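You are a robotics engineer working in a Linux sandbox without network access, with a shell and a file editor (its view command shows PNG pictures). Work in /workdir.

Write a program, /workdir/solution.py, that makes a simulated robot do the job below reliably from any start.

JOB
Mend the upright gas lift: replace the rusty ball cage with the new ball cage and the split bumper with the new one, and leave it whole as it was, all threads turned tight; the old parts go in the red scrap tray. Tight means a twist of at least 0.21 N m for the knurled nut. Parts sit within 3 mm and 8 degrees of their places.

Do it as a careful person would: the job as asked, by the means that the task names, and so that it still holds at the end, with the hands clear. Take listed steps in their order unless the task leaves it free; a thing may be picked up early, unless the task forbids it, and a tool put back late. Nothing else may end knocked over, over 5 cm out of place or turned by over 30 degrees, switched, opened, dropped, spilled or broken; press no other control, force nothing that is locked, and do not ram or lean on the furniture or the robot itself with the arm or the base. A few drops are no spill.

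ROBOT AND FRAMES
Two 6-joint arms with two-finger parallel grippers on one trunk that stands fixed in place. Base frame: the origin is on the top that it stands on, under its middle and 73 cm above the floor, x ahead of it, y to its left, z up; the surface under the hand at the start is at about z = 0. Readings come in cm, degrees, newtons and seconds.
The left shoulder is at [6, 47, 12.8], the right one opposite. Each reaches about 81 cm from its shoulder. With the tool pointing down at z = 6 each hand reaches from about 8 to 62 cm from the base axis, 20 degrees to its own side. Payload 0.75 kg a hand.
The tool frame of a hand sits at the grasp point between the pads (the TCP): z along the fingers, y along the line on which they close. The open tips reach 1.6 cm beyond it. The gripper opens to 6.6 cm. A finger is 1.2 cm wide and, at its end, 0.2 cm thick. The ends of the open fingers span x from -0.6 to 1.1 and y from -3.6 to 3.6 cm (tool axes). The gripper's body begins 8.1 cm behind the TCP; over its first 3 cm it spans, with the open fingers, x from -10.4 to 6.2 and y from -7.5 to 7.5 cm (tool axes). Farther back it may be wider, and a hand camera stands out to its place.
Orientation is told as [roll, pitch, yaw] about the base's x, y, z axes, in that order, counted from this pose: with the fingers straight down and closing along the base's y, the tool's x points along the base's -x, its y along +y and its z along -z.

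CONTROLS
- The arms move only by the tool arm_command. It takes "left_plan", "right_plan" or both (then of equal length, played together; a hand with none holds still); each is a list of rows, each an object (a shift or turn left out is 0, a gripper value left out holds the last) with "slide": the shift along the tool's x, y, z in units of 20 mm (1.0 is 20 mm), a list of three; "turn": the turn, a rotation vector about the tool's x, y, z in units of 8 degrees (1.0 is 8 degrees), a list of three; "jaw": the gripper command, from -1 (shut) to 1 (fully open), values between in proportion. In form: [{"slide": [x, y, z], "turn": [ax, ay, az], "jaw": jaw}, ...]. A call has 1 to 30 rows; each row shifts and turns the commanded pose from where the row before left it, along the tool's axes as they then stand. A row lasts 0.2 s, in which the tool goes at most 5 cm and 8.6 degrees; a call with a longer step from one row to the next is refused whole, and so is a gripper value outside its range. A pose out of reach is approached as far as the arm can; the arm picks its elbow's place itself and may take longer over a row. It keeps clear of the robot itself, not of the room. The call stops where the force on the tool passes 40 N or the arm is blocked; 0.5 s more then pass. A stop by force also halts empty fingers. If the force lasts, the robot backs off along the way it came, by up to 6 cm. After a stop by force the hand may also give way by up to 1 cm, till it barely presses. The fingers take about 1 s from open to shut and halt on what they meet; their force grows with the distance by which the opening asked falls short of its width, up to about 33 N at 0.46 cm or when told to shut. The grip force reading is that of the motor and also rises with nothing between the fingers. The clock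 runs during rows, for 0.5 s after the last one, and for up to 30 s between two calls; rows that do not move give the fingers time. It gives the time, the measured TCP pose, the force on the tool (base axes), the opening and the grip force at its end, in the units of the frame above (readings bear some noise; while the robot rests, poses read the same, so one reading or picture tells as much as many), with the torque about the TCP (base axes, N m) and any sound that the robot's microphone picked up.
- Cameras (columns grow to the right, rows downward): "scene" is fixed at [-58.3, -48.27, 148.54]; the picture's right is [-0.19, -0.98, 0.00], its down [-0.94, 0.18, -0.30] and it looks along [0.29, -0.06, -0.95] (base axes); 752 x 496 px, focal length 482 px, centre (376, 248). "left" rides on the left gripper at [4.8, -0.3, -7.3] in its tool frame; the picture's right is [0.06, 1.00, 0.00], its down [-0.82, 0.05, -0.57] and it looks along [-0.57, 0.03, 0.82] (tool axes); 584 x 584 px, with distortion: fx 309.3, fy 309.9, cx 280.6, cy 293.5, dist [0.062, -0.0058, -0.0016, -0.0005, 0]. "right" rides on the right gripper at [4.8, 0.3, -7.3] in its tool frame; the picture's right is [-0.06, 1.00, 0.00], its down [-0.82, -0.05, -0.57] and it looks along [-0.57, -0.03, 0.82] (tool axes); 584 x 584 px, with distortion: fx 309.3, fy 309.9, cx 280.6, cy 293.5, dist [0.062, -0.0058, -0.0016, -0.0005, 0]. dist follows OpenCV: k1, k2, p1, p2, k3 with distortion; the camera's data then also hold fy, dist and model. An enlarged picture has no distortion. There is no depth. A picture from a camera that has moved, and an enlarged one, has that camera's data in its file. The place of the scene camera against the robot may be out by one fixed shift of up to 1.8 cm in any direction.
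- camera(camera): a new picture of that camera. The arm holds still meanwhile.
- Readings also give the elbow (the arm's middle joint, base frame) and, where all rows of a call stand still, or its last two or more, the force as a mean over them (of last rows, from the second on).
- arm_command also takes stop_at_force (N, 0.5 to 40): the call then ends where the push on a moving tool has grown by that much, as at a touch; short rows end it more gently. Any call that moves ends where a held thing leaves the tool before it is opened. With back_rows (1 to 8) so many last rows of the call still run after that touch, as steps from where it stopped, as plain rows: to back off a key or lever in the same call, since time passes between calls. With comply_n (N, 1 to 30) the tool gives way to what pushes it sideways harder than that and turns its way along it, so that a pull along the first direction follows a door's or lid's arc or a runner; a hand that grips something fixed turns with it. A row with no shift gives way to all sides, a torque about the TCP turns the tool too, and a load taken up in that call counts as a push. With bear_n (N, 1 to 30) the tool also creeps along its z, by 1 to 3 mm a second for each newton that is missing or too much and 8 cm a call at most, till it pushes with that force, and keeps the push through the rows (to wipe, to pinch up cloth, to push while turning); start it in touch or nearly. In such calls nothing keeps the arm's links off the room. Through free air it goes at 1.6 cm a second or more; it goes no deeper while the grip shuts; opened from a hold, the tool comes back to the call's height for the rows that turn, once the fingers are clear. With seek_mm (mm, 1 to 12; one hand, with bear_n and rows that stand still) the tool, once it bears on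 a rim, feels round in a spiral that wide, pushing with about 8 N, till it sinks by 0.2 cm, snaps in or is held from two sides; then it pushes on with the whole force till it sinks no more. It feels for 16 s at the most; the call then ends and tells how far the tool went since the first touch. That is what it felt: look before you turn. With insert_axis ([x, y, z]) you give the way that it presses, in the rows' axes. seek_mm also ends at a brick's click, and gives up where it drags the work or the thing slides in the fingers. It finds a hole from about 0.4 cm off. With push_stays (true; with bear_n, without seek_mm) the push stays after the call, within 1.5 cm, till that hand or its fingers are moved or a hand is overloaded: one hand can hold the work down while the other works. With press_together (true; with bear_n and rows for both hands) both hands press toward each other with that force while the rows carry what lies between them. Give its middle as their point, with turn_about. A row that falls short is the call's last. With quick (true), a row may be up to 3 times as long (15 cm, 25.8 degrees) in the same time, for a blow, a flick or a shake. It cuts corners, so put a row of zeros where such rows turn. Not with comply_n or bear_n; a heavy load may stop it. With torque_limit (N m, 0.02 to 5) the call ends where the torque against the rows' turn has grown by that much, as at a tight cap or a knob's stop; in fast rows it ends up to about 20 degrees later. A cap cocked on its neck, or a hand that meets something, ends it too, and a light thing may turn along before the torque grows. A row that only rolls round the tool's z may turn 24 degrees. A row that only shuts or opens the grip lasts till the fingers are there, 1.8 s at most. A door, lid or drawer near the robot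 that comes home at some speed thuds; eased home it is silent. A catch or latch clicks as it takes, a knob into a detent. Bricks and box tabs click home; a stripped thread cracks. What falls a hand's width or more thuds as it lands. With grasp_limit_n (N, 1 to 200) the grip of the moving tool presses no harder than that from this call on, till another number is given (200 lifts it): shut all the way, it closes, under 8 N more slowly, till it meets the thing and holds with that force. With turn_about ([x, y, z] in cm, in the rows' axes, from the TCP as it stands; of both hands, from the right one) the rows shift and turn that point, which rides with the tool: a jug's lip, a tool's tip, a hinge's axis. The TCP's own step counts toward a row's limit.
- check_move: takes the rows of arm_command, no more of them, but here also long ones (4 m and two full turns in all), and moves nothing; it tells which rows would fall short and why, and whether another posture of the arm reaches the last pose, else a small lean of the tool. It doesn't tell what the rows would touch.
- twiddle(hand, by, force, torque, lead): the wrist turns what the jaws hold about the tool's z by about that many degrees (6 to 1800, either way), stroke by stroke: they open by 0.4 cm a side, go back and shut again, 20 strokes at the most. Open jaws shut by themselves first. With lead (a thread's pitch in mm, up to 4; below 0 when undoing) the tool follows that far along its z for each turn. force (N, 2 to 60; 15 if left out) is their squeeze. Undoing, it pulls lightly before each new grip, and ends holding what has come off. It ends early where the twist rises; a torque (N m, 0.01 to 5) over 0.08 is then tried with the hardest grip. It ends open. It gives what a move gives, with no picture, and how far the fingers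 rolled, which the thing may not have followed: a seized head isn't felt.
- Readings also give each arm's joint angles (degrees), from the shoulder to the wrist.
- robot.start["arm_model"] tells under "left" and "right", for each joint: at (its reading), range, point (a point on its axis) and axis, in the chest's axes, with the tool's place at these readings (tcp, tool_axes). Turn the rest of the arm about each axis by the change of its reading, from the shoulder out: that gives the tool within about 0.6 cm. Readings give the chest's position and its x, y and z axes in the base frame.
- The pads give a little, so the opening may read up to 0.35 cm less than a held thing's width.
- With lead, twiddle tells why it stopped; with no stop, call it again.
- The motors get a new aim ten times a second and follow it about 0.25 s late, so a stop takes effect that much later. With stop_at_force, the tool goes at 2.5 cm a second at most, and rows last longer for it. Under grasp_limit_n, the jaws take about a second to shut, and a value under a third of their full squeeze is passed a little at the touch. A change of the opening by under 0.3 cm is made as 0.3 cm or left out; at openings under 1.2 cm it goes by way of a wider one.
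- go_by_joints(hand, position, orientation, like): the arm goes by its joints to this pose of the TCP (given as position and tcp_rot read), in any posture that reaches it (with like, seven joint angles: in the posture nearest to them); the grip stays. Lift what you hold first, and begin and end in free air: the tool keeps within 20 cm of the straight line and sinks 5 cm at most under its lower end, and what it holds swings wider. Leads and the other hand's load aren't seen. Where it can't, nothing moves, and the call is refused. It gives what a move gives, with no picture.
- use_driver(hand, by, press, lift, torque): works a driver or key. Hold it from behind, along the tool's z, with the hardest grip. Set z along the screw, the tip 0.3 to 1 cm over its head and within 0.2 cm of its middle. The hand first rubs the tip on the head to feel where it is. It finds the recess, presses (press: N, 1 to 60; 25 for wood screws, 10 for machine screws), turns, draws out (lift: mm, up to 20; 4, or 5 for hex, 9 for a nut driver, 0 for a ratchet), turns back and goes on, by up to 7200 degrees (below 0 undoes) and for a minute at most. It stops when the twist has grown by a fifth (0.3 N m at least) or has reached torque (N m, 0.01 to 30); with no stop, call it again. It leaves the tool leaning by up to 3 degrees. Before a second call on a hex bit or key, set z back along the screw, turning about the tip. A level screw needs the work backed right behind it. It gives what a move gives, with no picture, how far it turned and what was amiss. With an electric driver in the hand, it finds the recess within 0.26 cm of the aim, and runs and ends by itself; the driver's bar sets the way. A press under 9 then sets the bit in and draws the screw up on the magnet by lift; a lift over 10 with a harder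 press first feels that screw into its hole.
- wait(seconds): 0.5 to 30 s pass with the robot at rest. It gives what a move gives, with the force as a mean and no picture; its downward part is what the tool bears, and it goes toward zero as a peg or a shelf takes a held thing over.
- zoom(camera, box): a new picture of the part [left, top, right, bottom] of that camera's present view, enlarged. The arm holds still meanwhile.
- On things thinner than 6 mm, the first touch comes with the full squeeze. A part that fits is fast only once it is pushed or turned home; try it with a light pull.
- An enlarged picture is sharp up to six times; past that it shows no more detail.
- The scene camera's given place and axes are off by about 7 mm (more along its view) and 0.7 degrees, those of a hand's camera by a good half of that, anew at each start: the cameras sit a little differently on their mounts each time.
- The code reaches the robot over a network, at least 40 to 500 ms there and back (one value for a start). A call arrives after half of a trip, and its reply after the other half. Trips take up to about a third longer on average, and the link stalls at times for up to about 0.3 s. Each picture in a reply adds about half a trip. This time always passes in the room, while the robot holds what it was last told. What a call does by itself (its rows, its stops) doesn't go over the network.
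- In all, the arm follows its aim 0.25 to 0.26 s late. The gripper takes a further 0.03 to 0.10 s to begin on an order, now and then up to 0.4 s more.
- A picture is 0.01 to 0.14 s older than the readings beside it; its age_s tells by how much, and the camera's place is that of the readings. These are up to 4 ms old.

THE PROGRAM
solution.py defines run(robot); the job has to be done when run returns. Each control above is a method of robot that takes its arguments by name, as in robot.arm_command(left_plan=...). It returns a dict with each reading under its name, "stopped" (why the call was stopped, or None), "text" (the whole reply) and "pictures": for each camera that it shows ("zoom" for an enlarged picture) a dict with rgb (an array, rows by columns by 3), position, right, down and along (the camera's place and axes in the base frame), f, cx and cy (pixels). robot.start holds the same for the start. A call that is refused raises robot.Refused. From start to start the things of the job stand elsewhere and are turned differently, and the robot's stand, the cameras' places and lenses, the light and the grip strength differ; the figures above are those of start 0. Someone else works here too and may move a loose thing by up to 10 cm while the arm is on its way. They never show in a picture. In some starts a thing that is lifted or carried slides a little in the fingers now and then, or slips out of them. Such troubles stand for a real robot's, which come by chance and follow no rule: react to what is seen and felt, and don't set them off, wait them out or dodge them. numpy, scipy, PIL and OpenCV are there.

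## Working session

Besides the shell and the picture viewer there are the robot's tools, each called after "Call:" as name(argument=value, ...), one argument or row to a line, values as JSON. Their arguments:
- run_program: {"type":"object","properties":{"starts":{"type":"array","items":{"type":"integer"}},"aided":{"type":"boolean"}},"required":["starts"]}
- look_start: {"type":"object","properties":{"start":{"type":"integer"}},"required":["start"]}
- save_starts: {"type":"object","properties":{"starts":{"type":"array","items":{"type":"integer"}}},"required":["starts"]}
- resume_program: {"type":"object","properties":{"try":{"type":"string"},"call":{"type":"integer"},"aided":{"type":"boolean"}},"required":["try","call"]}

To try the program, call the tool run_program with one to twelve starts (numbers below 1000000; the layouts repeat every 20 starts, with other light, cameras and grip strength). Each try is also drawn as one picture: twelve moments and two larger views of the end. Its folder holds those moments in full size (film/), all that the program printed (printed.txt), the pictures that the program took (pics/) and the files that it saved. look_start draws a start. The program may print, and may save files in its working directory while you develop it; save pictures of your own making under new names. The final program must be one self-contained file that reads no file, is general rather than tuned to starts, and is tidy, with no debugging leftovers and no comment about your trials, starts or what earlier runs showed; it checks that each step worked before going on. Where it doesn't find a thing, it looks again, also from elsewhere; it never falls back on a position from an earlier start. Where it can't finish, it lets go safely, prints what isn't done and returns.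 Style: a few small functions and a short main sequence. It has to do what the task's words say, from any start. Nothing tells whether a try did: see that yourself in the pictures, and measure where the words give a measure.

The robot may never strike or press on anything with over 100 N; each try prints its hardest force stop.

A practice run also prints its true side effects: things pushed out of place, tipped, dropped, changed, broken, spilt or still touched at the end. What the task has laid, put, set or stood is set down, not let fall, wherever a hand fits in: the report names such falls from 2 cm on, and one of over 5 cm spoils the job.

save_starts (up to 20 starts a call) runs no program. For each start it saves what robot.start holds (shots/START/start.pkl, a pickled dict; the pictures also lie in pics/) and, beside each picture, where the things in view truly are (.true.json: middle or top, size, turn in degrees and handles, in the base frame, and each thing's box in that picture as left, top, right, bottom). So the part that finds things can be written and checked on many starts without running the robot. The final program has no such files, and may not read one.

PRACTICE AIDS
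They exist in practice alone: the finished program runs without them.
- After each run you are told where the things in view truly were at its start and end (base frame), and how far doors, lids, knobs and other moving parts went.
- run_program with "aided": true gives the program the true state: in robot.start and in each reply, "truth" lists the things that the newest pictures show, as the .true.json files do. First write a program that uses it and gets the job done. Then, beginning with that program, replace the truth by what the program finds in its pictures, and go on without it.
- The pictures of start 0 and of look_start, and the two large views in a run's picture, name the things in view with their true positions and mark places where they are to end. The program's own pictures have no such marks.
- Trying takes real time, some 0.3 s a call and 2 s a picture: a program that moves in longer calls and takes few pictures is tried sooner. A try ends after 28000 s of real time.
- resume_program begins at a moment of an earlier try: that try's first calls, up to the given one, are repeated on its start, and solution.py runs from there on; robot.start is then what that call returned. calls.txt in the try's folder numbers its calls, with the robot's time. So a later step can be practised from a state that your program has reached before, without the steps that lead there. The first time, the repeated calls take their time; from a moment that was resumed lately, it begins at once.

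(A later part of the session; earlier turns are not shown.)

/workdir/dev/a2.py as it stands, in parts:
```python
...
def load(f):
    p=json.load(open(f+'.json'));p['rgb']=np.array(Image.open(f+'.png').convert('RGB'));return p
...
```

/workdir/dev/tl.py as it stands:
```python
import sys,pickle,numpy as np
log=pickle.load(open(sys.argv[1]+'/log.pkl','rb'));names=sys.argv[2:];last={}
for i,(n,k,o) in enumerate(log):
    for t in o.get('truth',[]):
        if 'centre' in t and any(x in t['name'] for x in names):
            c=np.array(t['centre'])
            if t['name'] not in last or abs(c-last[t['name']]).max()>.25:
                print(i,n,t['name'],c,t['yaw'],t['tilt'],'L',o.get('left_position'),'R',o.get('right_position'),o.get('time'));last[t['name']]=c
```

```bash
cd /workdir && awk '/STEP screw_on/{f=1} f' runs/020_start16/out.txt | grep -v "tighten" | cut -c1-210 | head -90
```

```text
STEP screw_on the knurled nut
   spotted? the knurled nut [31.45 26.87 1.02] 0.92 tone [-1.2 -0.17 -0.77] dist 15
   spotted? the knurled nut [31.48 26.86 1.13] 0.93 tone [-1.08 -0.16 -0.76] dist 12
shut the knurled nut #513 t761 l [31.47 26.97 2.87] [0.6 0.7 0.1] gap 2.69 F [-2.9, 2.8, 1.2] Mz -0.13
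      truth [([32.3, 27.0, 1.9], -67.0, 0)] stand [([30.5, 14.0, 10.3], -90.0, 0)]
      off [-0.01 0.11 0.04]
   held the knurled nut [-0. 0.01 1.77] lean [1.37 0.55] 0.94 1 0
   held the knurled nut [-0. 0.01 1.78] lean [0.88 0.55] 0.98 1 0
   stand [29.67 13.88 1.02] 0.70
   held the knurled nut [0.04 0. 1.75] lean [0.06 0.55] 0.95 1 0
   stand [29.65 13.88 1.05] 0.92
   held the knurled nut [0.05 0. 1.73] lean [-0.09 0.55] 0.99 1 0
   stand [29.66 13.88 1.02] 0.90
lined up 1 #530 t782 l [29.7 13.8 21.26] [ 0.5 -0.1 -0.1] gap 2.69 F [0.3, 0.6, -0.8] Mz 0.00
      truth [([30.5, 13.9, 20.3], -67.0, 1)] stand [([30.5, 14.0, 10.3], -90.0, 0)]
     lower 18.00 [0. 0.] [-0.1 -0.02 0.09] [2.8, -5.3, 3.3]
     lower 17.50 [0. 0.] [-0.02 0. 0.08] [0.7, -1.9, 6.5]
   held the knurled nut [ 0.04 -0. 1.75] lean [-0.32 0.54] 0.94 1 0
      truth [([30.5, 14.0, 19.4], -67.0, 0)] stand [([30.5, 14.0, 10.3], -90.0, 0)]
nut set #533 t785 l [29.68 13.86 20.34] [ 0.6 0.2 -0. ] gap 2.69 F [0.7, -1.9, 6.5] Mz -0.08
      truth [([30.5, 14.0, 19.4], -67.0, 0)] stand [([30.5, 14.0, 10.3], -90.0, 0)]
grip nut, rise 0.70 #540 t798 l [29.66 13.92 20.5 ] [ 0.1 -0.5 110. ] gap 2.74 F [-3.2, 4.3, -0.5] Mz 0.08
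      truth [([30.5, 14.0, 19.3], 93.0, 0)] stand [([30.5, 14.0, 10.3], -90.0, 0)]
grip nut, rise 0.60 #547 t813 l [29.64 13.93 20.27] [ 0.2 -0.5 110.1] gap 2.74 F [-0.9, -0.4, -0.4] Mz 0.03
      truth [([30.5, 14.0, 19.2], 139.0, 0)] stand [([30.5, 14.0, 10.3], -90.0, 0)]
grip nut, rise 0.48 #555 t829 l [29.7 13.78 20.28] [ 0.2 -0.5 110.4] gap 2.75 F [0.6, -1.8, -0.3] Mz -0.08
      truth [([30.5, 14.0, 19.1], -174.0, 0)] stand [([30.5, 14.0, 10.3], -90.0, 0)]
grip nut, rise 0.34 #562 t843 l [29.6 14.01 19.97] [ 0.9 -0.9 110.4] gap 2.81 F [-2.0, 1.7, 0.0] Mz -0.05
      truth [([30.5, 14.0, 19.0], -128.0, 0)] stand [([30.5, 14.0, 10.3], -90.0, 0)]
grip nut, rise 0.22 #569 t858 l [29.71 13.81 19.96] [ 0.7 -0.9 110.6] gap 2.74 F [0.7, -1.1, -0.9] Mz -0.08
      truth [([30.5, 14.0, 18.9], -85.0, 0)] stand [([30.5, 14.0, 10.3], -90.0, 0)]
grip nut, rise 0.10 #578 t875 l [29.67 13.87 19.82] [ 0.9 -0.8 110.5] gap 2.75 F [3.1, -3.9, -0.2] Mz -0.12
      truth [([30.5, 14.0, 18.8], -40.0, 0)] stand [([30.5, 14.0, 10.3], -90.0, 0)]
grip nut, rise -0.04 #585 t890 l [29.64 13.93 19.58] [ 1.5 -1.1 110.7] gap 2.75 F [-2.4, 2.9, 0.6] Mz -0.05
      truth [([30.5, 14.0, 18.7], 6.0, 0)] stand [([30.5, 14.0, 10.3], -90.0, 0)]
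grip nut, rise 0.88 #593 t911 l [28.98 13.59 20.6 ] [ 0.2 -0.2 110. ] gap 2.74 F [-3.6, 3.7, -0.1] Mz -0.07
      truth [([29.7, 14.1, 18.6], 117.0, 0)] stand [([29.7, 14.1, 10.3], -95.0, 0)]
  #594 arm_command STOPPED stopped in row 3 (left hand): the held thing left the tool; the commanded pose is now the measured one
   stand [29.64 13.88 1.13] 0.26
   stand [29.08 14.16 1.06] 0.76
grip nut, rise -0.12 #606 t929 l [29.18 14.1 19.71] [ -0.2 -0.2 142.2] gap 2.69 F [-2.6, 3.5, -0.4] Mz 0.02
      truth [([29.9, 14.3, 18.6], 120.0, 0)] stand [([29.9, 14.3, 10.3], -92.0, 0)]
  #607 arm_command STOPPED stopped in row 7 (left hand): the held thing left the tool; the commanded pose is now the measured one
grip nut, rise 1.48 #615 t942 l [29.08 14.27 21.29] [ -2.5 0. 138.9] gap 0.00 F [0.0, 1.5, 0.0] Mz -0.05
      truth [([29.7, 14.4, 18.6], 123.0, 0)] stand [([29.7, 14.4, 10.3], -90.0, 0)]
SETBACK #615 the fingers missed the knurled nut
STEP screw_on the knurled nut
   stand [28.96 14.19 1.12] 0.44
   stand [28.78 14.23 1. ] 0.74
   unsettled [-0.47 0.82 -1.29]
grip nut, rise 0.04 #638 t972 l [29.23 13.4 21.02] [ 0.9 1. 120.3] gap 0.00 F [4.5, -3.8, 1.5] Mz 0.08
      truth [([29.7, 14.4, 18.6], 123.0, 0)] stand [([29.7, 14.4, 10.3], -90.0, 0)]
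SETBACK #638 the fingers missed the knurled nut
STEP screw_on the knurled nut
   stand [28.87 14.27 1.06] 0.78
   unsettled [-0.29 0.44 -0.82]
grip nut, rise -0.10 #663 t1003 l [29.07 13.79 20.41] [ 1.5 1.4 111.7] gap 2.70 F [2.9, -5.8, 5.5] Mz -0.10
      truth [([29.7, 14.4, 18.6], 123.0, 0)] stand [([29.7, 14.4, 10.3], -90.0, 0)]
  #664 arm_command STOPPED stopped in row 3 (left hand): the held thing left the tool; the commanded pose is now the measured one
grip nut, rise -0.00 #685 t1028 l [28.83 14.26 19.64] [ 0.3 -1. 107.8] gap 2.77 F [3.0, -3.5, 3.6] Mz -0.12
      truth [([29.7, 14.5, 18.6], 122.0, 0)] stand [([29.7, 14.5, 10.3], -91.0, 0)]
  #686 arm_command STOPPED stopped in row 3 (left hand): the torque grew by the amount asked; the commanded pose is now the measured one
      truth [([29.7, 14.5, 18.6], 121.0, 0)] stand [([29.7, 14.5, 10.3], -91.0, 0)]
STEP scrap the rusty ball cage
   spotted? the rusty ball cage [37.42 -2.46 1.51] 0.93 tone [-0.63 -0.32 -0.01] dist 15
STEP scrap the split bumper
   spotted? the split bumper [37.34 -6.53 1.53] 0.97 tone [-0.13 0.09 0.22] dist 14
END t1040 0
```

```bash
cd /workdir && grep -B14 -A16 "SETBACK #78" runs/020_start17/out.txt | cut -c1-200; echo ......; grep -B12 -A12 "SETBACK #198" runs/020_start17/out.txt | cut -c1-200; echo ....; tail -8 runs/020_start19/out.txt | cut -c1-200; python3 dev/tl.py runs/020_start19 rusty split | tail -4
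```

```text
      truth [([30.5, 14.0, 18.6], -90.0, 0)] stand [([30.5, 14.0, 10.3], -90.0, 0)]
grip nut, rise 0.12 #45 t75 l [29.62 13.7 19.88] [ -0.1 -0.1 138.5] gap 2.82 F [2.3, -4.1, -0.4] Mz 0.00
      truth [([30.5, 14.0, 18.7], -122.0, 0)] stand [([30.5, 14.0, 10.3], -90.0, 0)]
grip nut, rise 0.30 #51 t87 l [29.51 13.82 19.96] [ 0.1 -0.4 138.4] gap 2.70 F [-2.5, 2.7, 0.3] Mz 0.12
      truth [([30.5, 14.0, 18.9], -151.0, 0)] stand [([30.5, 14.0, 10.3], -90.0, 0)]
grip nut, rise 0.44 #58 t99 l [29.58 13.73 20.16] [ -0.4 0. 138.4] gap 2.88 F [-4.5, 6.0, 0.0] Mz -0.03
      truth [([30.5, 14.0, 19.0], 178.0, 0)] stand [([30.5, 14.0, 10.3], -90.0, 0)]
grip nut, rise 0.56 #64 t111 l [29.56 13.74 20.39] [ -0.3 -0. 138.5] gap 2.88 F [-0.6, 0.9, 0.7] Mz -0.04
      truth [([30.5, 14.0, 19.1], 145.0, 0)] stand [([30.5, 14.0, 10.3], -90.0, 0)]
grip nut, rise 0.68 #71 t123 l [29.45 13.84 20.4 ] [ -0.6 0.1 138.3] gap 2.67 F [-2.4, 2.3, -0.3] Mz -0.03
      truth [([30.5, 14.0, 19.2], 115.0, 0)] stand [([30.5, 14.0, 10.3], -90.0, 0)]
   held the knurled nut [ 0.28 -0.01 1.7 ] lean [-0.58 -0.32] 0.27 1 0
   held the knurled nut [0.19 0.01 2.78] lean [ 0.74 -0.3 ] 0.85 11 0
  #78 arm_command STOPPED stopped in row 2 (left hand): the held thing left the tool; the commanded pose is now the measured one
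SETBACK #78 stopped in row 2 (left hand): the held thing left the tool; the commanded pose is now the measured one
   stand [29.5 13.77 1.04] 0.65
   on top the knurled nut -0.15
STEP take_off the knurled nut
   stand [29.5 13.78 0.99] 0.62
grip nut, rise 0.66 #91 t152 l [29.56 13.75 20.32] [ 0.5 -0.2 139.3] gap 2.73 F [0.8, -0.3, -0.2] Mz 0.04
      truth [([30.5, 14.0, 19.3], -23.0, 0)] stand [([30.5, 14.0, 10.3], -90.0, 0)]
   held the knurled nut [-0.03 -0.01 1.83] lean [-0.3 0.2] 0.91 1 0
   held the knurled nut [-0.03 -0.01 1.84] lean [-0.08 0.2 ] 0.96 1 0
down the knurled nut #102 t173 l [31.31 26.84 2.94] [-0.4 0.3 0.5] gap 2.70 F [0.5, -0.7, 4.9] Mz 0.02
      truth [([32.2, 27.0, 1.9], -160.0, 1)] stand [([30.5, 14.0, 10.3], -90.0, 0)]
STEP take_off the outer tube
   stand [29.51 13.77 1.03] 0.87
   on top the outer tube -0.10
shut the outer tube #115 t194 l [29.81 13.82 16.03] [ 0.5 0.3 -0.3] gap 4.96 F [1.9, -2.3, -0.6] Mz -0.02
      truth [([30.5, 14.0, 12.6], -90.0, 0)] stand [([30.5, 14.0, 10.3], -90.0, 0)]
      off [0. 0.05 0. ]
......
   on top the lower washer 0.15
   held the rusty ball cage [0.24 0. 1.87] lean [1.38 0.25] 0.91 1 0
down the rusty ball cage #171 t290 l [21.99 -1.93 2.81] [ 0.4 0.8 -0.3] gap 2.48 F [3.5, -8.7, 8.4] Mz -0.09
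      truth [([22.7, -1.8, 1.6], -91.0, 0)] stand [([30.5, 14.0, 10.3], -90.0, 0)]
STEP scrap the rusty ball cage
   spotted? the rusty ball cage [21.85 -1.33 1.1 ] 0.94 tone [-0.58 -0.35 -0.04] dist 13
   spotted? the rusty ball cage [21.84 -1.34 1.1 ] 0.96 tone [-0.57 -0.32 -0.02] dist 11
shut the rusty ball cage #189 t320 r [22.19 -1.38 2.77] [-0.5 0. 0.1] gap 2.48 F [-0.8, -4.0, 0.2] Mz 0.01
      truth [([22.7, -1.9, 1.6], -91.0, 0)] stand [([30.5, 14.0, 10.3], -90.0, 0)]
      off [ 0.05 -0.04 -0.05]
   held the rusty ball cage [ 0.31 -0.01 1.73] lean [ 1.14 -0.5 ] 0.89 1 0
   held the rusty ball cage [ 0.31 -0.01 1.73] lean [ 1.16 -0.5 ] 0.87 1 0
SETBACK #198 something lies where the rusty ball cage was to go
STEP scrap the rusty ball cage
   held the rusty ball cage [ 0.31 -0.01 1.73] lean [ 1.3 -0.5] 0.88 1 0
down the rusty ball cage #207 t348 r [37.2 -2.6 3.38] [-0.8 1.4 -0. ] gap 2.48 F [-5.8, -7.9, 0.8] Mz 0.18
      truth [([37.6, -3.0, 2.1], -92.0, 2)] stand [([30.5, 14.0, 10.3], -90.0, 0)]
   spotted? the rusty ball cage [36.75 -2.61 1.67] 0.94 tone [-0.63 -0.34 -0.03] dist 14
STEP take_off the lower washer
   stand [29.52 13.78 0.98] 0.75
   on top the lower washer 0.15
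shut the lower washer #221 t373 l [29.73 13.71 17.21] [0.7 0.5 0.4] gap 2.48 F [-3.3, 2.9, 0.9] Mz 0.06
      truth [([30.5, 13.9, 15.8], -92.0, 0), ([32.4, 32.6, 1.5], -50.0, 0)] stand [([30.5, 14.0, 10.3], -90.0, 0)]
      off [-0.09 -0.07 0.05]
   held the lower washer [ 0.25 -0. 1.78] lean [0.47 0.66] 0.99 1 0
....
tighten, idle 0.15 #580 t810 l [30.6 13.21 20.06] [ 0.4 -0.1 -13.6] gap 2.67 F [-2.6, 1.7, 0.9] Mz 0.45
tighten, idle 0.15 #581 t811 l [30.6 13.2 20.06] [ 0.4 -0.1 -15. ] gap 2.67 F [-3.0, 0.0, 0.2] Mz 0.59
      truth [([30.5, 14.0, 18.6], -125.0, 0)] stand [([30.5, 14.0, 10.3], -90.0, 0)]
STEP scrap the rusty ball cage
   spotted? the rusty ball cage [38.18 -2.58 1.75] 0.89 tone [-0.59 -0.34 -0.01] dist 15
STEP scrap the split bumper
   spotted? the split bumper [37.95 -6.95 1.78] 0.95 tone [-0.31 0.07 0.21] dist 14
END t819 0
257 arm_command split bumper [37.9 -6.8  7.8] -89.0 0 L [21.92, 35.28, 27.03] R [38.18, -6.92, 9.17] 402.5
259 arm_command split bumper [37.9 -6.9  3.9] -90.0 0 L [21.92, 35.28, 27.03] R [38.14, -7.0, 5.32] 404.6
260 arm_command split bumper [37.9 -7.   3. ] -90.0 0 L [21.92, 35.28, 27.02] R [38.16, -7.0, 4.41] 406.6
261 arm_command split bumper [37.9 -7.   2.5] -90.0 0 L [21.92, 35.28, 27.02] R [38.15, -7.12, 4.16] 407.7
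```

```bash
cd /workdir && cat > dev/cl.py <<'EOF'
import pickle,sys
L=pickle.load(open(sys.argv[1]+'/log.pkl','rb'));h=sys.argv[4] if len(sys.argv)>4 else 'left'
for i in range(int(sys.argv[2]),int(sys.argv[3])+1):
    n,k,o=L[i]
    if n=='camera': print(i,'camera'); continue
    rows=k.get(h+'_plan',[])
    print(i,len(rows),'J' if rows and 'jaw' in rows[0] else ' ',{a:b for a,b in k.items() if 'plan' not in a},o.get('time'),o.get(h+'_position'),o.get(h+'_tcp_rot'),'q6',o[h+'_joint angles'][6],'gap',o.get(h+'_finger_gap'),'F',o[h+'_contact_force'],'M',o[h+'_moment'],[ (t['centre'],t['yaw']) for t in o.get('truth',[]) if t['name'] in ('knurled nut','piston stand')], (o.get('stopped') or '')[:50])
EOF
python3 dev/cl.py runs/020_start16 577 640 | cut -c1-250
```

```text
577 2   {} 873.9 [30.29, 13.38, 19.89] [-1.2, 1.0, 110.9] q6 165.5 gap 4.39 F [3.2, -2.5, 0.7] M [0.07, 0.1, -0.08] [([30.5, 14.0, 18.8], -39.0), ([30.5, 14.0, 10.3], -90.0)] 
578 1 J {'grasp_limit_n': 200} 875.1 [30.26, 13.31, 19.87] [-1.1, 1.1, 110.9] q6 165.5 gap 2.75 F [3.1, -3.9, -0.2] M [0.07, 0.17, -0.12] [([30.5, 14.0, 18.8], -40.0), ([30.5, 14.0, 10.3], -90.0)] 
579 26   {'torque_limit': 0.3} 881.0 [30.27, 13.32, 19.84] [0.1, 1.6, 162.1] q6 -143.2 gap 2.69 F [-1.1, 0.8, 0.5] M [0.06, -0.12, 0.16] [([30.5, 14.0, 18.7], 6.0), ([30.5, 14.0, 10.3], -90.0)] 
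580 1 J {'grasp_limit_n': 200} 882.2 [30.15, 13.4, 19.83] [0.0, 1.2, 161.6] q6 -143.8 gap 4.39 F [-1.5, 2.2, -2.8] M [-0.01, -0.09, 0.09] [([30.5, 14.0, 18.7], 6.0), ([30.5, 14.0, 10.3], -90.0)] 
581 camera
582 13   {} 886.0 [30.19, 13.36, 19.83] [-1.0, 0.9, 110.4] q6 165.1 gap 4.39 F [0.9, -1.0, -1.1] M [0.03, 0.09, -0.07] [([30.5, 14.0, 18.7], 6.0), ([30.5, 14.0, 10.3], -90.0)] 
583 2   {} 887.2 [30.18, 13.33, 19.61] [-0.9, 0.5, 111.1] q6 165.7 gap 4.39 F [-4.3, 6.8, -1.4] M [-0.1, -0.08, -0.12] [([30.5, 14.0, 18.7], 6.0), ([30.5, 14.0, 10.3], -90.0)] 
584 2   {} 888.3 [30.19, 13.33, 19.61] [-0.9, 0.5, 111.1] q6 165.7 gap 4.39 F [-0.7, 1.9, -0.7] M [-0.02, 0.11, -0.08] [([30.5, 14.0, 18.7], 6.0), ([30.5, 14.0, 10.3], -90.0)] 
585 1 J {'grasp_limit_n': 200} 889.7 [30.23, 13.36, 19.62] [-1.0, 0.5, 111.1] q6 165.7 gap 2.75 F [-2.4, 2.9, 0.6] M [0.08, 0.06, -0.05] [([30.5, 14.0, 18.7], 6.0), ([30.5, 14.0, 10.3], -90.0)] 
586 26   {'torque_limit': 0.3} 900.9 [30.71, 13.13, 19.68] [0.2, 2.2, 162.2] q6 -143.3 gap 1.97 F [3.4, -4.5, -0.4] M [-0.03, -0.06, 0.19] [([29.6, 14.3, 18.7], 117.0), ([29.7, 14.2, 10.3], -95.0)] 
587 1 J {'grasp_limit_n': 200} 902.2 [30.47, 13.33, 19.66] [-0.2, 1.4, 161.8] q6 -143.8 gap 4.37 F [2.2, -3.3, -0.9] M [-0.08, -0.09, 0.1] [([29.7, 14.1, 18.6], 117.0), ([29.7, 14.1, 10.3], -95.0)] 
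588 camera
589 13   {} 906.1 [30.22, 13.32, 19.66] [-0.9, 0.4, 110.7] q6 165.4 gap 4.37 F [1.7, 0.1, -0.3] M [0.04, 0.13, -0.06] [([29.7, 14.1, 18.6], 117.0), ([29.7, 14.1, 10.3], -95.0)] 
590 2   {} 907.2 [30.35, 13.16, 20.74] [-1.5, 2.0, 111.2] q6 165.9 gap 4.37 F [1.5, -0.3, -4.3] M [-0.12, -0.07, -0.07] [([29.7, 14.1, 18.6], 117.0), ([29.7, 14.1, 10.3], -95.0)] 
591 2   {} 908.4 [30.29, 13.24, 20.68] [-1.6, 2.5, 111.2] q6 165.9 gap 4.37 F [6.7, -7.8, 3.6] M [0.09, 0.13, -0.11] [([29.7, 14.1, 18.6], 117.0), ([29.7, 14.1, 10.3], -95.0)] 
592 2   {} 909.5 [30.14, 13.39, 20.66] [-1.3, 2.0, 111.2] q6 165.9 gap 4.37 F [-0.3, 2.6, -2.9] M [-0.07, -0.12, -0.05] [([29.7, 14.1, 18.6], 117.0), ([29.7, 14.1, 10.3], -95.0)] 
593 1 J {'grasp_limit_n': 200} 910.9 [29.56, 13.02, 20.66] [-1.0, 1.9, 110.4] q6 165.9 gap 2.74 F [-3.6, 3.7, -0.1] M [0.08, -0.05, -0.07] [([29.7, 14.1, 18.6], 117.0), ([29.7, 14.1, 10.3], -95.0)] 
594 26   {'torque_limit': 0.3} 913.0 [28.89, 12.09, 20.77] [-1.9, 2.6, 77.4] q6 133.8 gap 0.0 F [-2.8, 1.5, -2.4] M [-0.11, -0.07, -0.01] [([29.9, 14.3, 18.6], 120.0), ([29.9, 14.3, 10.3], -92.0)] stopped in row 3 (left hand): the held thing left 
595 1 J {'grasp_limit_n': 200} 914.6 [29.18, 12.22, 20.77] [-2.4, 2.3, 77.5] q6 133.8 gap 4.32 F [1.8, -3.8, 2.4] M [0.1, -0.02, 0.09] [([29.9, 14.3, 18.6], 120.0), ([29.9, 14.3, 10.3], -92.0)] 
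596 2   {} 915.7 [29.56, 12.27, 22.72] [-2.2, 0.9, 79.6] q6 135.9 gap 4.32 F [-6.2, 8.1, -5.0] M [-0.12, 0.01, -0.12] [([29.9, 14.3, 18.6], 120.0), ([29.9, 14.3, 10.3], -92.0)] 
597 4   {} 917.3 [29.73, 12.23, 22.71] [-1.0, -2.3, -1.1] q6 55.1 gap 4.32 F [-3.1, 4.7, -2.1] M [0.04, 0.08, 0.12] [([29.9, 14.3, 18.6], 120.0), ([29.9, 14.3, 10.3], -92.0)] 
598 2   {} 918.5 [30.94, 13.37, 22.62] [-1.5, -1.9, 0.8] q6 54.5 gap 4.32 F [6.7, -10.0, 4.5] M [0.1, 0.01, 0.09] [([29.9, 14.3, 18.6], 120.0), ([29.9, 14.3, 10.3], -92.0)] 
599 camera
600 camera
601 10   {} 922.3 [30.97, 13.5, 22.61] [0.1, 2.8, 142.4] q6 -164.0 gap 4.32 F [2.7, -5.8, 0.3] M [-0.12, 0.02, 0.13] [([29.9, 14.3, 18.6], 120.0), ([29.9, 14.3, 10.3], -92.0)] 
602 7   {} 924.5 [29.99, 13.66, 20.19] [0.1, 2.9, 142.5] q6 -162.8 gap 4.32 F [3.9, -3.2, 0.2] M [-0.06, -0.12, -0.1] [([29.9, 14.3, 18.6], 120.0), ([29.9, 14.3, 10.3], -92.0)] 
603 2   {} 925.6 [29.76, 13.55, 19.82] [0.1, 2.4, 142.5] q6 -162.6 gap 4.32 F [1.1, -0.4, 2.5] M [-0.02, 0.03, -0.1] [([29.9, 14.3, 18.6], 120.0), ([29.9, 14.3, 10.3], -92.0)] 
604 2   {} 926.8 [29.71, 13.57, 19.79] [0.2, 2.3, 142.5] q6 -162.6 gap 4.32 F [1.6, -3.6, 1.7] M [0.08, -0.01, -0.05] [([29.9, 14.3, 18.6], 120.0), ([29.9, 14.3, 10.3], -92.0)] 
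605 2   {} 928.0 [29.76, 13.63, 19.78] [0.0, 2.2, 142.6] q6 -162.5 gap 4.32 F [-0.6, -0.7, -1.0] M [0.01, 0.05, -0.1] [([29.9, 14.3, 18.6], 120.0), ([29.9, 14.3, 10.3], -92.0)] 
606 1 J {'grasp_limit_n': 200} 929.3 [29.76, 13.53, 19.77] [0.1, 2.4, 142.6] q6 -162.5 gap 2.69 F [-2.6, 3.5, -0.4] M [-0.23, -0.1, 0.02] [([29.9, 14.3, 18.6], 120.0), ([29.9, 14.3, 10.3], -92.0)] 
607 14   {} 931.7 [30.36, 14.81, 20.35] [2.0, -1.0, -71.7] q6 -18.0 gap 0.0 F [-2.5, 3.5, 1.1] M [-0.13, -0.05, 0.09] [([30.4, 13.5, 18.9], 124.0), ([30.1, 14.0, 10.6], -89.0)] stopped in row 7 (left hand): the held thing left 
608 1 J {'grasp_limit_n': 200} 933.3 [31.6, 15.79, 20.38] [2.9, -0.7, -70.3] q6 -18.2 gap 4.27 F [2.8, 6.0, 2.2] M [0.13, 0.19, -0.06] [([29.5, 13.8, 18.8], 124.0), ([29.7, 14.1, 10.5], -88.0)] 
609 camera
610 7   {} 935.9 [30.67, 14.3, 20.58] [-0.4, 3.5, 142.2] q6 -164.1 gap 4.37 F [0.5, -2.1, -0.5] M [0.05, 0.07, 0.32] [([29.5, 14.8, 18.8], 124.0), ([29.7, 14.6, 10.4], -89.0)] 
611 2   {} 937.1 [29.49, 13.54, 21.29] [-0.1, 4.1, 139.3] q6 -165.2 gap 4.33 F [0.5, -0.3, -4.2] M [-0.1, -0.1, 0.14] [([29.7, 14.4, 18.6], 123.0), ([29.7, 14.4, 10.3], -90.0)] 
612 2   {} 938.3 [29.58, 13.54, 21.43] [-0.1, 4.2, 139.3] q6 -165.3 gap 4.33 F [-2.6, 1.7, -2.3] M [0.06, 0.1, 0.15] [([29.7, 14.4, 18.6], 123.0), ([29.7, 14.4, 10.3], -90.0)] 
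613 2   {} 939.4 [29.68, 13.56, 21.38] [-0.3, 4.4, 139.3] q6 -165.3 gap 4.33 F [-2.1, 2.3, 0.6] M [0.08, 0.14, 0.05] [([29.7, 14.4, 18.6], 123.0), ([29.7, 14.4, 10.3], -90.0)] 
614 2   {} 940.6 [29.6, 13.7, 21.38] [-0.4, 4.0, 139.3] q6 -165.3 gap 4.33 F [-2.2, 5.1, -4.2] M [-0.12, -0.01, -0.03] [([29.7, 14.4, 18.6], 123.0), ([29.7, 14.4, 10.3], -90.0)] 
615 1 J {'grasp_limit_n': 200} 942.1 [29.66, 13.7, 21.37] [-0.5, 4.1, 139.3] q6 -165.3 gap 0.0 F [0.0, 1.5, 0.0] M [0.07, 0.16, -0.05] [([29.7, 14.4, 18.6], 123.0), ([29.7, 14.4, 10.3], -90.0)] 
616 1 J {'grasp_limit_n': 200} 943.5 [29.59, 13.65, 21.38] [-0.4, 4.0, 139.3] q6 -165.3 gap 4.0 F [-0.3, 2.2, -0.5] M [0.09, -0.01, -0.01] [([29.7, 14.4, 18.6], 123.0), ([29.7, 14.4, 10.3], -90.0)] 
617 3   {} 944.9 [29.46, 13.25, 22.18] [0.9, 2.8, 139.4] q6 -165.5 gap 4.0 F [-6.5, 7.5, -4.6] M [-0.09, -0.1, 0.12] [([29.7, 14.4, 18.6], 123.0), ([29.7, 14.4, 10.3], -90.0)] 
618 27   {} 946.2 [29.43, 13.08, 22.19] [0.8, 3.2, 130.0] q6 -174.9 gap 4.0 F [-2.5, 3.0, -3.5] M [0.02, 0.0, 0.15] [([29.7, 14.4, 18.6], 123.0), ([29.7, 14.4, 10.3], -90.0)] 
619 camera
620 1 J {'grasp_limit_n': 200} 948.4 [29.48, 13.13, 22.23] [0.5, 3.2, 130.0] q6 -175.0 gap 4.4 F [-3.4, 3.2, -2.2] M [-0.07, 0.07, 0.11] [([29.7, 14.4, 18.6], 123.0), ([29.7, 14.4, 10.3], -90.0)] 
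621 camera
622 20   {} 952.8 [29.41, 13.1, 22.29] [0.1, 3.2, 119.6] q6 174.8 gap 4.4 F [-2.4, 3.2, -3.2] M [0.14, -0.03, -0.14] [([29.7, 14.4, 18.6], 123.0), ([29.7, 14.4, 10.3], -90.0)] 
623 6   {} 953.8 [29.37, 12.98, 22.26] [0.4, 3.4, 120.0] q6 175.0 gap 4.4 F [-0.9, 1.0, -2.5] M [0.13, 0.0, -0.11] [([29.7, 14.4, 18.6], 123.0), ([29.7, 14.4, 10.3], -90.0)] 
624 2   {} 954.9 [30.57, 12.61, 21.36] [0.5, 2.8, 121.0] q6 175.1 gap 4.4 F [-4.9, 7.7, -4.3] M [-0.07, -0.11, -0.11] [([29.7, 14.4, 18.6], 123.0), ([29.7, 14.4, 10.3], -90.0)] 
625 2   {} 956.1 [30.46, 12.48, 21.64] [0.4, 3.2, 121.0] q6 175.3 gap 4.4 F [4.9, -7.1, 1.4] M [0.09, 0.0, 0.06] [([29.7, 14.4, 18.6], 123.0), ([29.7, 14.4, 10.3], -90.0)] 
626 2   {} 957.2 [30.45, 12.43, 21.76] [0.4, 3.5, 121.0] q6 175.3 gap 4.4 F [6.4, -7.7, 2.4] M [0.06, -0.04, 0.02] [([29.7, 14.4, 18.6], 123.0), ([29.7, 14.4, 10.3], -90.0)] 
627 2   {} 958.4 [30.33, 12.51, 21.86] [0.4, 3.5, 120.9] q6 175.3 gap 4.4 F [6.8, -9.6, 2.2] M [0.11, 0.05, 0.0] [([29.7, 14.4, 18.6], 123.0), ([29.7, 14.4, 10.3], -90.0)] 
628 2   {} 959.5 [30.2, 12.55, 21.94] [0.4, 3.6, 120.8] q6 175.3 gap 4.4 F [8.3, -7.9, 2.8] M [0.06, -0.02, -0.06] [([29.7, 14.4, 18.6], 123.0), ([29.7, 14.4, 10.3], -90.0)] 
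629 2   {} 960.7 [30.02, 12.65, 21.94] [0.4, 3.1, 120.7] q6 175.3 gap 4.4 F [0.4, 0.4, 0.7] M [-0.06, -0.11, 0.07] [([29.7, 14.4, 18.6], 123.0), ([29.7, 14.4, 10.3], -90.0)] 
630 2   {} 961.9 [30.06, 12.59, 21.41] [0.6, 2.3, 120.7] q6 175.3 gap 4.4 F [-6.0, 8.0, -3.5] M [-0.07, -0.09, 0.13] [([29.7, 14.4, 18.6], 123.0), ([29.7, 14.4, 10.3], -90.0)] 
631 2   {} 963.0 [30.16, 12.56, 21.6] [0.5, 2.9, 120.8] q6 175.3 gap 4.4 F [4.4, -7.0, 0.2] M [0.05, -0.04, -0.04] [([29.7, 14.4, 18.6], 123.0), ([29.7, 14.4, 10.3], -90.0)] 
632 2   {} 964.2 [30.16, 12.65, 21.64] [0.4, 2.7, 120.8] q6 175.3 gap 4.4 F [5.9, -7.0, 1.3] M [-0.11, -0.04, -0.05] [([29.7, 14.4, 18.6], 123.0), ([29.7, 14.4, 10.3], -90.0)] 
633 2   {} 965.3 [30.14, 12.58, 21.67] [0.4, 3.0, 120.7] q6 175.3 gap 4.4 F [6.4, -8.3, 2.4] M [0.06, 0.11, 0.03] [([29.7, 14.4, 18.6], 123.0), ([29.7, 14.4, 10.3], -90.0)] 
634 2   {} 966.5 [30.01, 12.67, 21.59] [0.5, 2.8, 120.7] q6 175.3 gap 4.4 F [6.6, -8.5, 3.1] M [0.03, 0.13, 0.0] [([29.7, 14.4, 18.6], 123.0), ([29.7, 14.4, 10.3], -90.0)] 
635 2   {} 967.7 [30.0, 12.77, 21.48] [0.6, 2.6, 120.7] q6 175.2 gap 4.4 F [2.3, -5.3, 2.2] M [-0.06, -0.1, 0.14] [([29.7, 14.4, 18.6], 123.0), ([29.7, 14.4, 10.3], -90.0)] 
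636 2   {} 968.8 [30.01, 12.87, 21.33] [0.5, 2.3, 120.7] q6 175.2 gap 4.4 F [4.5, -6.2, 3.7] M [0.02, 0.1, -0.03] [([29.7, 14.4, 18.6], 123.0), ([29.7, 14.4, 10.3], -90.0)] 
637 2   {} 970.0 [29.83, 12.84, 21.07] [0.5, 2.0, 120.7] q6 175.4 gap 4.4 F [6.8, -8.0, 3.4] M [0.08, 0.09, -0.12] [([29.7, 14.4, 18.6], 123.0), ([29.7, 14.4, 10.3], -90.0)] 
638 1 J {'grasp_limit_n': 200} 971.5 [29.81, 12.84, 21.07] [0.5, 2.0, 120.7] q6 175.4 gap 0.0 F [4.5, -3.8, 1.5] M [0.01, 0.09, 0.08] [([29.7, 14.4, 18.6], 123.0), ([29.7, 14.4, 10.3], -90.0)] 
639 1 J {'grasp_limit_n': 200} 973.1 [29.84, 12.86, 21.07] [0.4, 2.0, 120.7] q6 175.4 gap 4.0 F [3.4, -4.3, 0.4] M [-0.04, 0.1, 0.11] [([29.7, 14.4, 18.6], 123.0), ([29.7, 14.4, 10.3], -90.0)] 
640 3   {} 974.5 [30.1, 12.37, 24.85] [0.4, 4.2, 120.5] q6 175.3 gap 4.0 F [-3.8, 7.8, -5.2] M [-0.17, -0.03, 0.08] [([29.7, 14.4, 18.6], 123.0), ([29.7, 14.4, 10.3], -90.0)] 
```

```bash
cd /workdir && python3 - <<'EOF'
import pickle,glob
for f in sorted(glob.glob('runs/0(18|19|20)_*/log.pkl'.replace('(18|19|20)','[12]*'))):
    if f<'runs/018': continue
    L=pickle.load(open(f,'rb'))
    s=[]
    for i,(n,k,o) in enumerate(L):
        if k.get('torque_limit'):
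            s.append('%.2f%s'%(o['left_moment'][2],'*%s'%o['stopped'].split()[3] if o['stopped'] else ''))
    print(f[5:-8],' '.join(s))
EOF
```

```text
018_start0 0.16 0.19 0.12 0.19 0.16 0.16 0.11 -0.43*8
018_start12 0.14 0.14 0.13 0.17 0.17 0.19 0.17 -0.49*13
018_start4 0.17 0.15 0.17 0.16 0.15 0.16 0.15 -0.39*12
018_start8 0.13 0.12 0.10 0.10 0.10 0.15 0.11 -0.28*11
019_start1 
019_start10 0.19 0.16 0.15 0.17 0.18 0.16 0.18 -0.30*10
019_start2 0.14 0.12 0.16 0.15 0.15 0.17 0.16 -0.46*12
019_start3 0.11 0.13 0.15 0.12 0.13 0.12 0.14 -0.20*8
019_start5 
019_start6 0.13 0.16 0.17 0.15 0.14 0.16 0.14 -0.34*11
019_start7 0.12 0.12 0.15 0.10 0.11 0.13 0.14 -0.29*9
019_start9 0.13 0.11 0.12 0.11 0.10 0.07 0.12 -0.41*13
020_start1 0.14 0.13 0.15 0.15 0.11 0.15 0.12 -0.11*8
020_start11 0.12 0.16 0.14 0.10 0.14 0.13 0.13 -0.33*8
020_start13 0.14 0.14 0.12 0.10 0.10 0.13 0.11 -0.37*12
020_start14 0.12 0.15 0.20 0.12 0.14 0.17 0.16 -0.27*10
020_start15 0.14 0.14 0.19 0.18 0.15 0.13 0.14 -0.27*11
020_start16 0.17 0.12 0.13 0.15 0.19 0.13 0.16 0.19 -0.01*3 -0.11*3 -0.28*3
020_start17 0.14 0.11 0.12 0.11 0.14 0.16 0.16 -0.38*8
020_start18 0.16 0.15 0.17 0.16 0.12 0.15 0.15 -0.20*8
020_start19 0.15 0.16 0.15 0.17 0.11 0.15 0.15 -0.46*12
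020_start5 0.13 0.10 0.14 0.11 0.13 0.15 0.13 -0.13*11
```

```bash
cd /workdir && python3 - <<'EOF'
import pickle,glob
for f in sorted(glob.glob('runs/020*/log.pkl')):
    L=pickle.load(open(f,'rb'))
    print(f[5:-8],[(round(o['time']-L[i-1][2]['time'],1),o['left_grip_force']) for i,(n,k,o) in enumerate(L) if k.get('torque_limit') and 'time' in L[i-1][2]][-4:])
EOF
cat > solution.py <<'EOF'
def show(tag, o):
    t = {x['name']: x for x in o.get('truth', []) if 'centre' in x}
    print(tag, 't', o['time'], o['left_position'], 'q6', o['left_joint angles'][6], 'gap', o['left_finger_gap'], 'Mz', o['left_moment'][2], 'F', o['left_contact_force'],
          [(t[n]['centre'], t[n]['yaw']) for n in ('knurled nut', 'piston stand') if n in t], (o['stopped'] or '')[:70], [ (k, o[k]) for k in o if 'sound' in k or 'hear' in k])
def run(robot):
    show('start', robot.start)
    for k in range(10):
        o = robot.arm_command(left_plan=[{"turn": [0, 0, 5 / 8]}] * 6, torque_limit=0.12)
        show('stroke', o)
        if o['stopped']:
            break
    for k in range(22):
        o = robot.arm_command(left_plan=[{"turn": [0, 0, 2 / 8]}])
        show('step', o)
EOF
```

```text
020_start1 [(5.8, 32.8), (5.8, 33.0), (5.8, 33.2), (2.6, 33.0)]
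020_start11 [(5.8, 33.6), (5.7, 32.8), (5.7, 33.4), (2.6, 32.5)]
020_start13 [(5.9, 33.4), (5.8, 33.0), (6.0, 33.0), (3.5, 32.7)]
020_start14 [(6.6, 32.6), (6.0, 33.6), (6.6, 33.1), (3.0, 32.6)]
020_start15 [(5.9, 32.6), (6.6, 33.2), (5.9, 33.2), (3.3, 33.2)]
020_start16 [(11.2, 32.9), (2.1, 25.3), (2.0, 17.1), (1.4, 32.4)]
020_start17 [(5.9, 33.1), (6.1, 33.1), (6.0, 32.9), (2.6, 33.0)]
020_start18 [(6.6, 32.5), (6.6, 32.9), (5.9, 33.1), (2.9, 32.7)]
020_start19 [(5.8, 33.0), (5.8, 33.4), (5.8, 32.8), (3.2, 33.0)]
020_start5 [(6.1, 32.5), (6.1, 32.9), (6.1, 32.9), (3.2, 32.4)]
```

Call:
resume_program(
  try="020_start16",
  call=585,
  aided=true,
)

```text
start 16: the program ran to its end; ended at 939 s after 32 calls; force stops 0; side effects: gl nut is still touched; picture: runs/021_start16/film.png
truly, at the start (base frame, cm): new bumper middle [26.5, -6.0, 2.9], turned -90.0 degrees; new ball cage middle [26.5, 1.0, 2.4], turned -90.0 degrees; outer tube middle [30.5, 14.0, 12.6], turned -90.0 degrees; knurled nut middle [30.5, 14.0, 18.6], turned -90.0 degrees; red scrap tray top [38.5, -5.0, 1.6], turned -90.0 degrees; piston stand middle [30.5, 14.0, 10.3], turned -90.0 degrees; red scrap tray middle [38.5, -5.0, 2.7], turned -90.0 degrees; repair kit board middle [33.5, 14.0, 1.4], turned -90.0 degrees; gas lift leaflet middle [61.4, 14.2, 13.3], turned -92.0 degrees
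truly, at the end (base frame, cm): new bumper middle [29.4, 14.0, 14.6], turned -101.0 degrees; new ball cage middle [29.4, 14.0, 16.5], turned -103.0 degrees; outer tube middle [29.4, 14.0, 12.6], turned -105.0 degrees; knurled nut middle [29.3, 14.0, 18.6], turned 112.0 degrees; rusty ball cage middle [38.3, -2.8, 2.0], turned -91.0 degrees; split bumper middle [38.1, -6.8, 2.5], turned -95.0 degrees; red scrap tray top [38.5, -5.0, 1.6], turned -90.0 degrees; piston stand middle [29.3, 14.0, 10.3], turned -101.0 degrees; repair kit board middle [33.5, 14.0, 1.4], turned -90.0 degrees; red scrap tray middle [38.5, -5.0, 2.7], turned -90.0 degrees; gas lift leaflet middle [61.4, 14.2, 13.3], turned -92.0 degrees
4.0, 18.6], 112.0), ([29.4, 14.0, 10.3], -101.0)]  []
step t 923.2 [31.16, 13.21, 19.75] q6 -142.7 gap 0.0 Mz 0.16 F [1.8, -0.1, 0.5] [([29.4, 14.0, 18.6], 112.0), ([29.4, 14.0, 10.3], -101.0)]  []
step t 924.2 [31.17, 13.2, 19.75] q6 -144.8 gap 0.0 Mz 0.21 F [0.4, 0.8, -1.8] [([29.4, 14.0, 18.6], 112.0), ([29.4, 14.0, 10.3], -101.0)]  []
step t 925.1 [31.18, 13.18, 19.75] q6 -146.9 gap 0.0 Mz 0.14 F [3.3, -4.8, 2.8] [([29.4, 14.0, 18.6], 112.0), ([29.4, 14.0, 10.3], -101.0)]  []
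step t 926.1 [31.2, 13.15, 19.77] q6 -148.9 gap 0.0 Mz 0.15 F [3.6, -4.8, 2.7] [([29.4, 14.0, 18.6], 112.0), ([29.4, 14.0, 10.3], -101.0)]  []
step t 927.1 [31.2, 13.14, 19.77] q6 -150.8 gap 0.0 Mz 0.15 F [3.0, -3.3, 0.6] [([29.4, 14.0, 18.6], 112.0), ([29.4, 14.0, 10.3], -101.0)]  []
step t 928.0 [31.21, 13.13, 19.77] q6 -153.0 gap 0.0 Mz 0.17 F [3.4, -3.7, 2.1] [([29.4, 14.0, 18.6], 112.0), ([29.4, 14.0, 10.3], -101.0)]  []
step t 929.0 [31.21, 13.11, 19.77] q6 -155.0 gap 0.0 Mz 0.14 F [3.2, -5.0, 2.2] [([29.4, 14.0, 18.6], 112.0), ([29.4, 14.0, 10.3], -101.0)]  []
step t 929.9 [31.21, 13.11, 19.77] q6 -157.0 gap 0.0 Mz 0.14 F [1.1, -1.4, -2.6] [([29.4, 14.0, 18.6], 112.0), ([29.4, 14.0, 10.3], -101.0)]  []
step t 930.9 [31.21, 13.11, 19.77] q6 -159.0 gap 0.0 Mz 0.13 F [-0.2, -1.0, -1.4] [([29.4, 14.0, 18.6], 112.0), ([29.4, 14.0, 10.3], -101.0)]  []
step t 931.8 [31.21, 13.1, 19.77] q6 -161.0 gap 0.0 Mz 0.13 F [0.9, -1.0, -0.1] [([29.4, 14.0, 18.6], 112.0), ([29.4, 14.0, 10.3], -101.0)]  []
step t 932.8 [31.21, 13.1, 19.77] q6 -163.1 gap 0.0 Mz 0.15 F [2.1, -1.6, -2.1] [([29.3, 14.0, 18.6], 112.0), ([29.3, 14.0, 10.3], -101.0)]  []
step t 933.8 [31.21, 13.1, 19.77] q6 -165.1 gap 0.0 Mz 0.16 F [1.6, -0.4, -2.3] [([29.3, 14.0, 18.6], 112.0), ([29.3, 14.0, 10.3], -101.0)]  []
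step t 934.7 [31.21, 13.1, 19.77] q6 -167.1 gap 0.0 Mz 0.12 F [2.1, -2.8, 0.1] [([29.3, 14.0, 18.6], 112.0), ([29.3, 14.0, 10.3], -101.0)]  []
step t 935.7 [31.21, 13.1, 19.77] q6 -168.9 gap 0.0 Mz 0.13 F [2.6, -3.3, 0.6] [([29.3, 14.0, 18.6], 112.0), ([29.3, 14.0, 10.3], -101.0)]  []
step t 936.6 [31.21, 13.1, 19.77] q6 -170.9 gap 0.0 Mz 0.14 F [1.7, -0.8, -1.8] [([29.3, 14.0, 18.6], 112.0), ([29.3, 14.0, 10.3], -101.0)]  []
step t 937.6 [31.2, 13.1, 19.77] q6 -172.7 gap 0.0 Mz 0.12 F [2.2, -0.7, -1.0] [([29.3, 14.0, 18.6], 112.0), ([29.3, 14.0, 10.3], -101.0)]  []
step t 938.5 [31.19, 13.11, 19.78] q6 -174.8 gap 0.0 Mz 0.14 F [-2.0, 2.8, -3.4] [([29.3, 14.0, 18.6], 112.0), ([29.3, 14.0, 10.3], -101.0)]  []
```

```bash
cd /workdir && head -14 runs/021_start16/printed.txt | cut -c1-260
```

```text
start t 889.7 [30.24, 13.36, 19.61] q6 165.7 gap 2.75 Mz -0.1 F [-1.1, 3.3, 1.1] [([30.5, 14.0, 18.7], 6.0), ([30.5, 14.0, 10.3], -90.0)]  []
stroke t 893.3 [30.25, 13.29, 19.62] q6 136.7 gap 2.7 Mz 0.17 F [0.5, -3.6, 1.4] [([30.5, 14.0, 18.6], -27.0), ([30.5, 14.0, 10.3], -90.0)]  []
stroke t 895.2 [30.23, 13.29, 19.62] q6 106.4 gap 2.7 Mz 0.21 F [-3.2, 1.0, 1.5] [([30.5, 14.0, 18.6], -58.0), ([30.5, 14.0, 10.3], -90.0)]  []
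stroke t 898.9 [30.22, 13.29, 19.61] q6 76.7 gap 2.7 Mz 0.25 F [1.3, -3.1, -0.1] [([30.5, 14.0, 18.6], -88.0), ([30.5, 14.0, 10.3], -90.0)]  []
stroke t 901.6 [30.21, 13.3, 19.6] q6 46.7 gap 2.7 Mz 0.21 F [-2.4, 1.3, -0.7] [([30.5, 14.0, 18.6], -117.0), ([30.5, 14.0, 10.3], -90.0)]  []
stroke t 904.4 [30.22, 13.31, 19.58] q6 16.7 gap 2.7 Mz 0.23 F [-1.1, 0.5, -0.3] [([30.5, 14.0, 18.6], -147.0), ([30.5, 14.0, 10.3], -90.0)]  []
stroke t 907.2 [30.24, 13.3, 19.55] q6 -13.5 gap 2.72 Mz 0.28 F [0.6, -1.3, -0.8] [([30.5, 14.0, 18.6], -176.0), ([30.5, 14.0, 10.3], -90.0)]  []
stroke t 909.9 [30.24, 13.31, 19.55] q6 -43.4 gap 2.72 Mz 0.31 F [-0.1, -1.5, -0.4] [([30.5, 14.0, 18.6], 154.0), ([30.5, 14.0, 10.3], -90.0)]  []
stroke t 912.3 [30.25, 13.32, 19.56] q6 -73.4 gap 2.72 Mz 0.4 F [0.3, -1.5, 0.4] [([30.5, 14.0, 18.6], 124.0), ([30.5, 14.0, 10.3], -90.0)]  []
stroke t 915.0 [30.9, 13.53, 19.61] q6 -103.3 gap 2.64 Mz 0.26 F [3.4, -2.0, -0.1] [([30.5, 14.0, 18.6], 121.0), ([30.5, 14.0, 10.3], -90.0)]  []
stroke t 917.4 [30.82, 13.17, 19.7] q6 -133.4 gap 0.59 Mz 0.14 F [4.9, -6.6, 0.4] [([29.2, 14.2, 18.7], 111.0), ([29.3, 14.1, 10.4], -101.0)]  []
step t 918.5 [31.13, 13.23, 19.74] q6 -133.5 gap 0.0 Mz -0.01 F [-1.0, 1.3, -1.5] [([29.4, 14.0, 18.6], 112.0), ([29.4, 14.0, 10.3], -101.0)] stopped in row 1 (left hand): the held thing left the tool; the comman []
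step t 919.4 [31.13, 13.23, 19.74] q6 -134.8 gap 0.0 Mz 0.15 F [0.1, 1.8, -3.0] [([29.4, 14.0, 18.6], 112.0), ([29.4, 14.0, 10.3], -101.0)]  []
step t 920.4 [31.13, 13.24, 19.74] q6 -136.7 gap 0.0 Mz 0.12 F [-0.2, 1.0, -1.7] [([29.4, 14.0, 18.6], 112.0), ([29.4, 14.0, 10.3], -101.0)]  []
```

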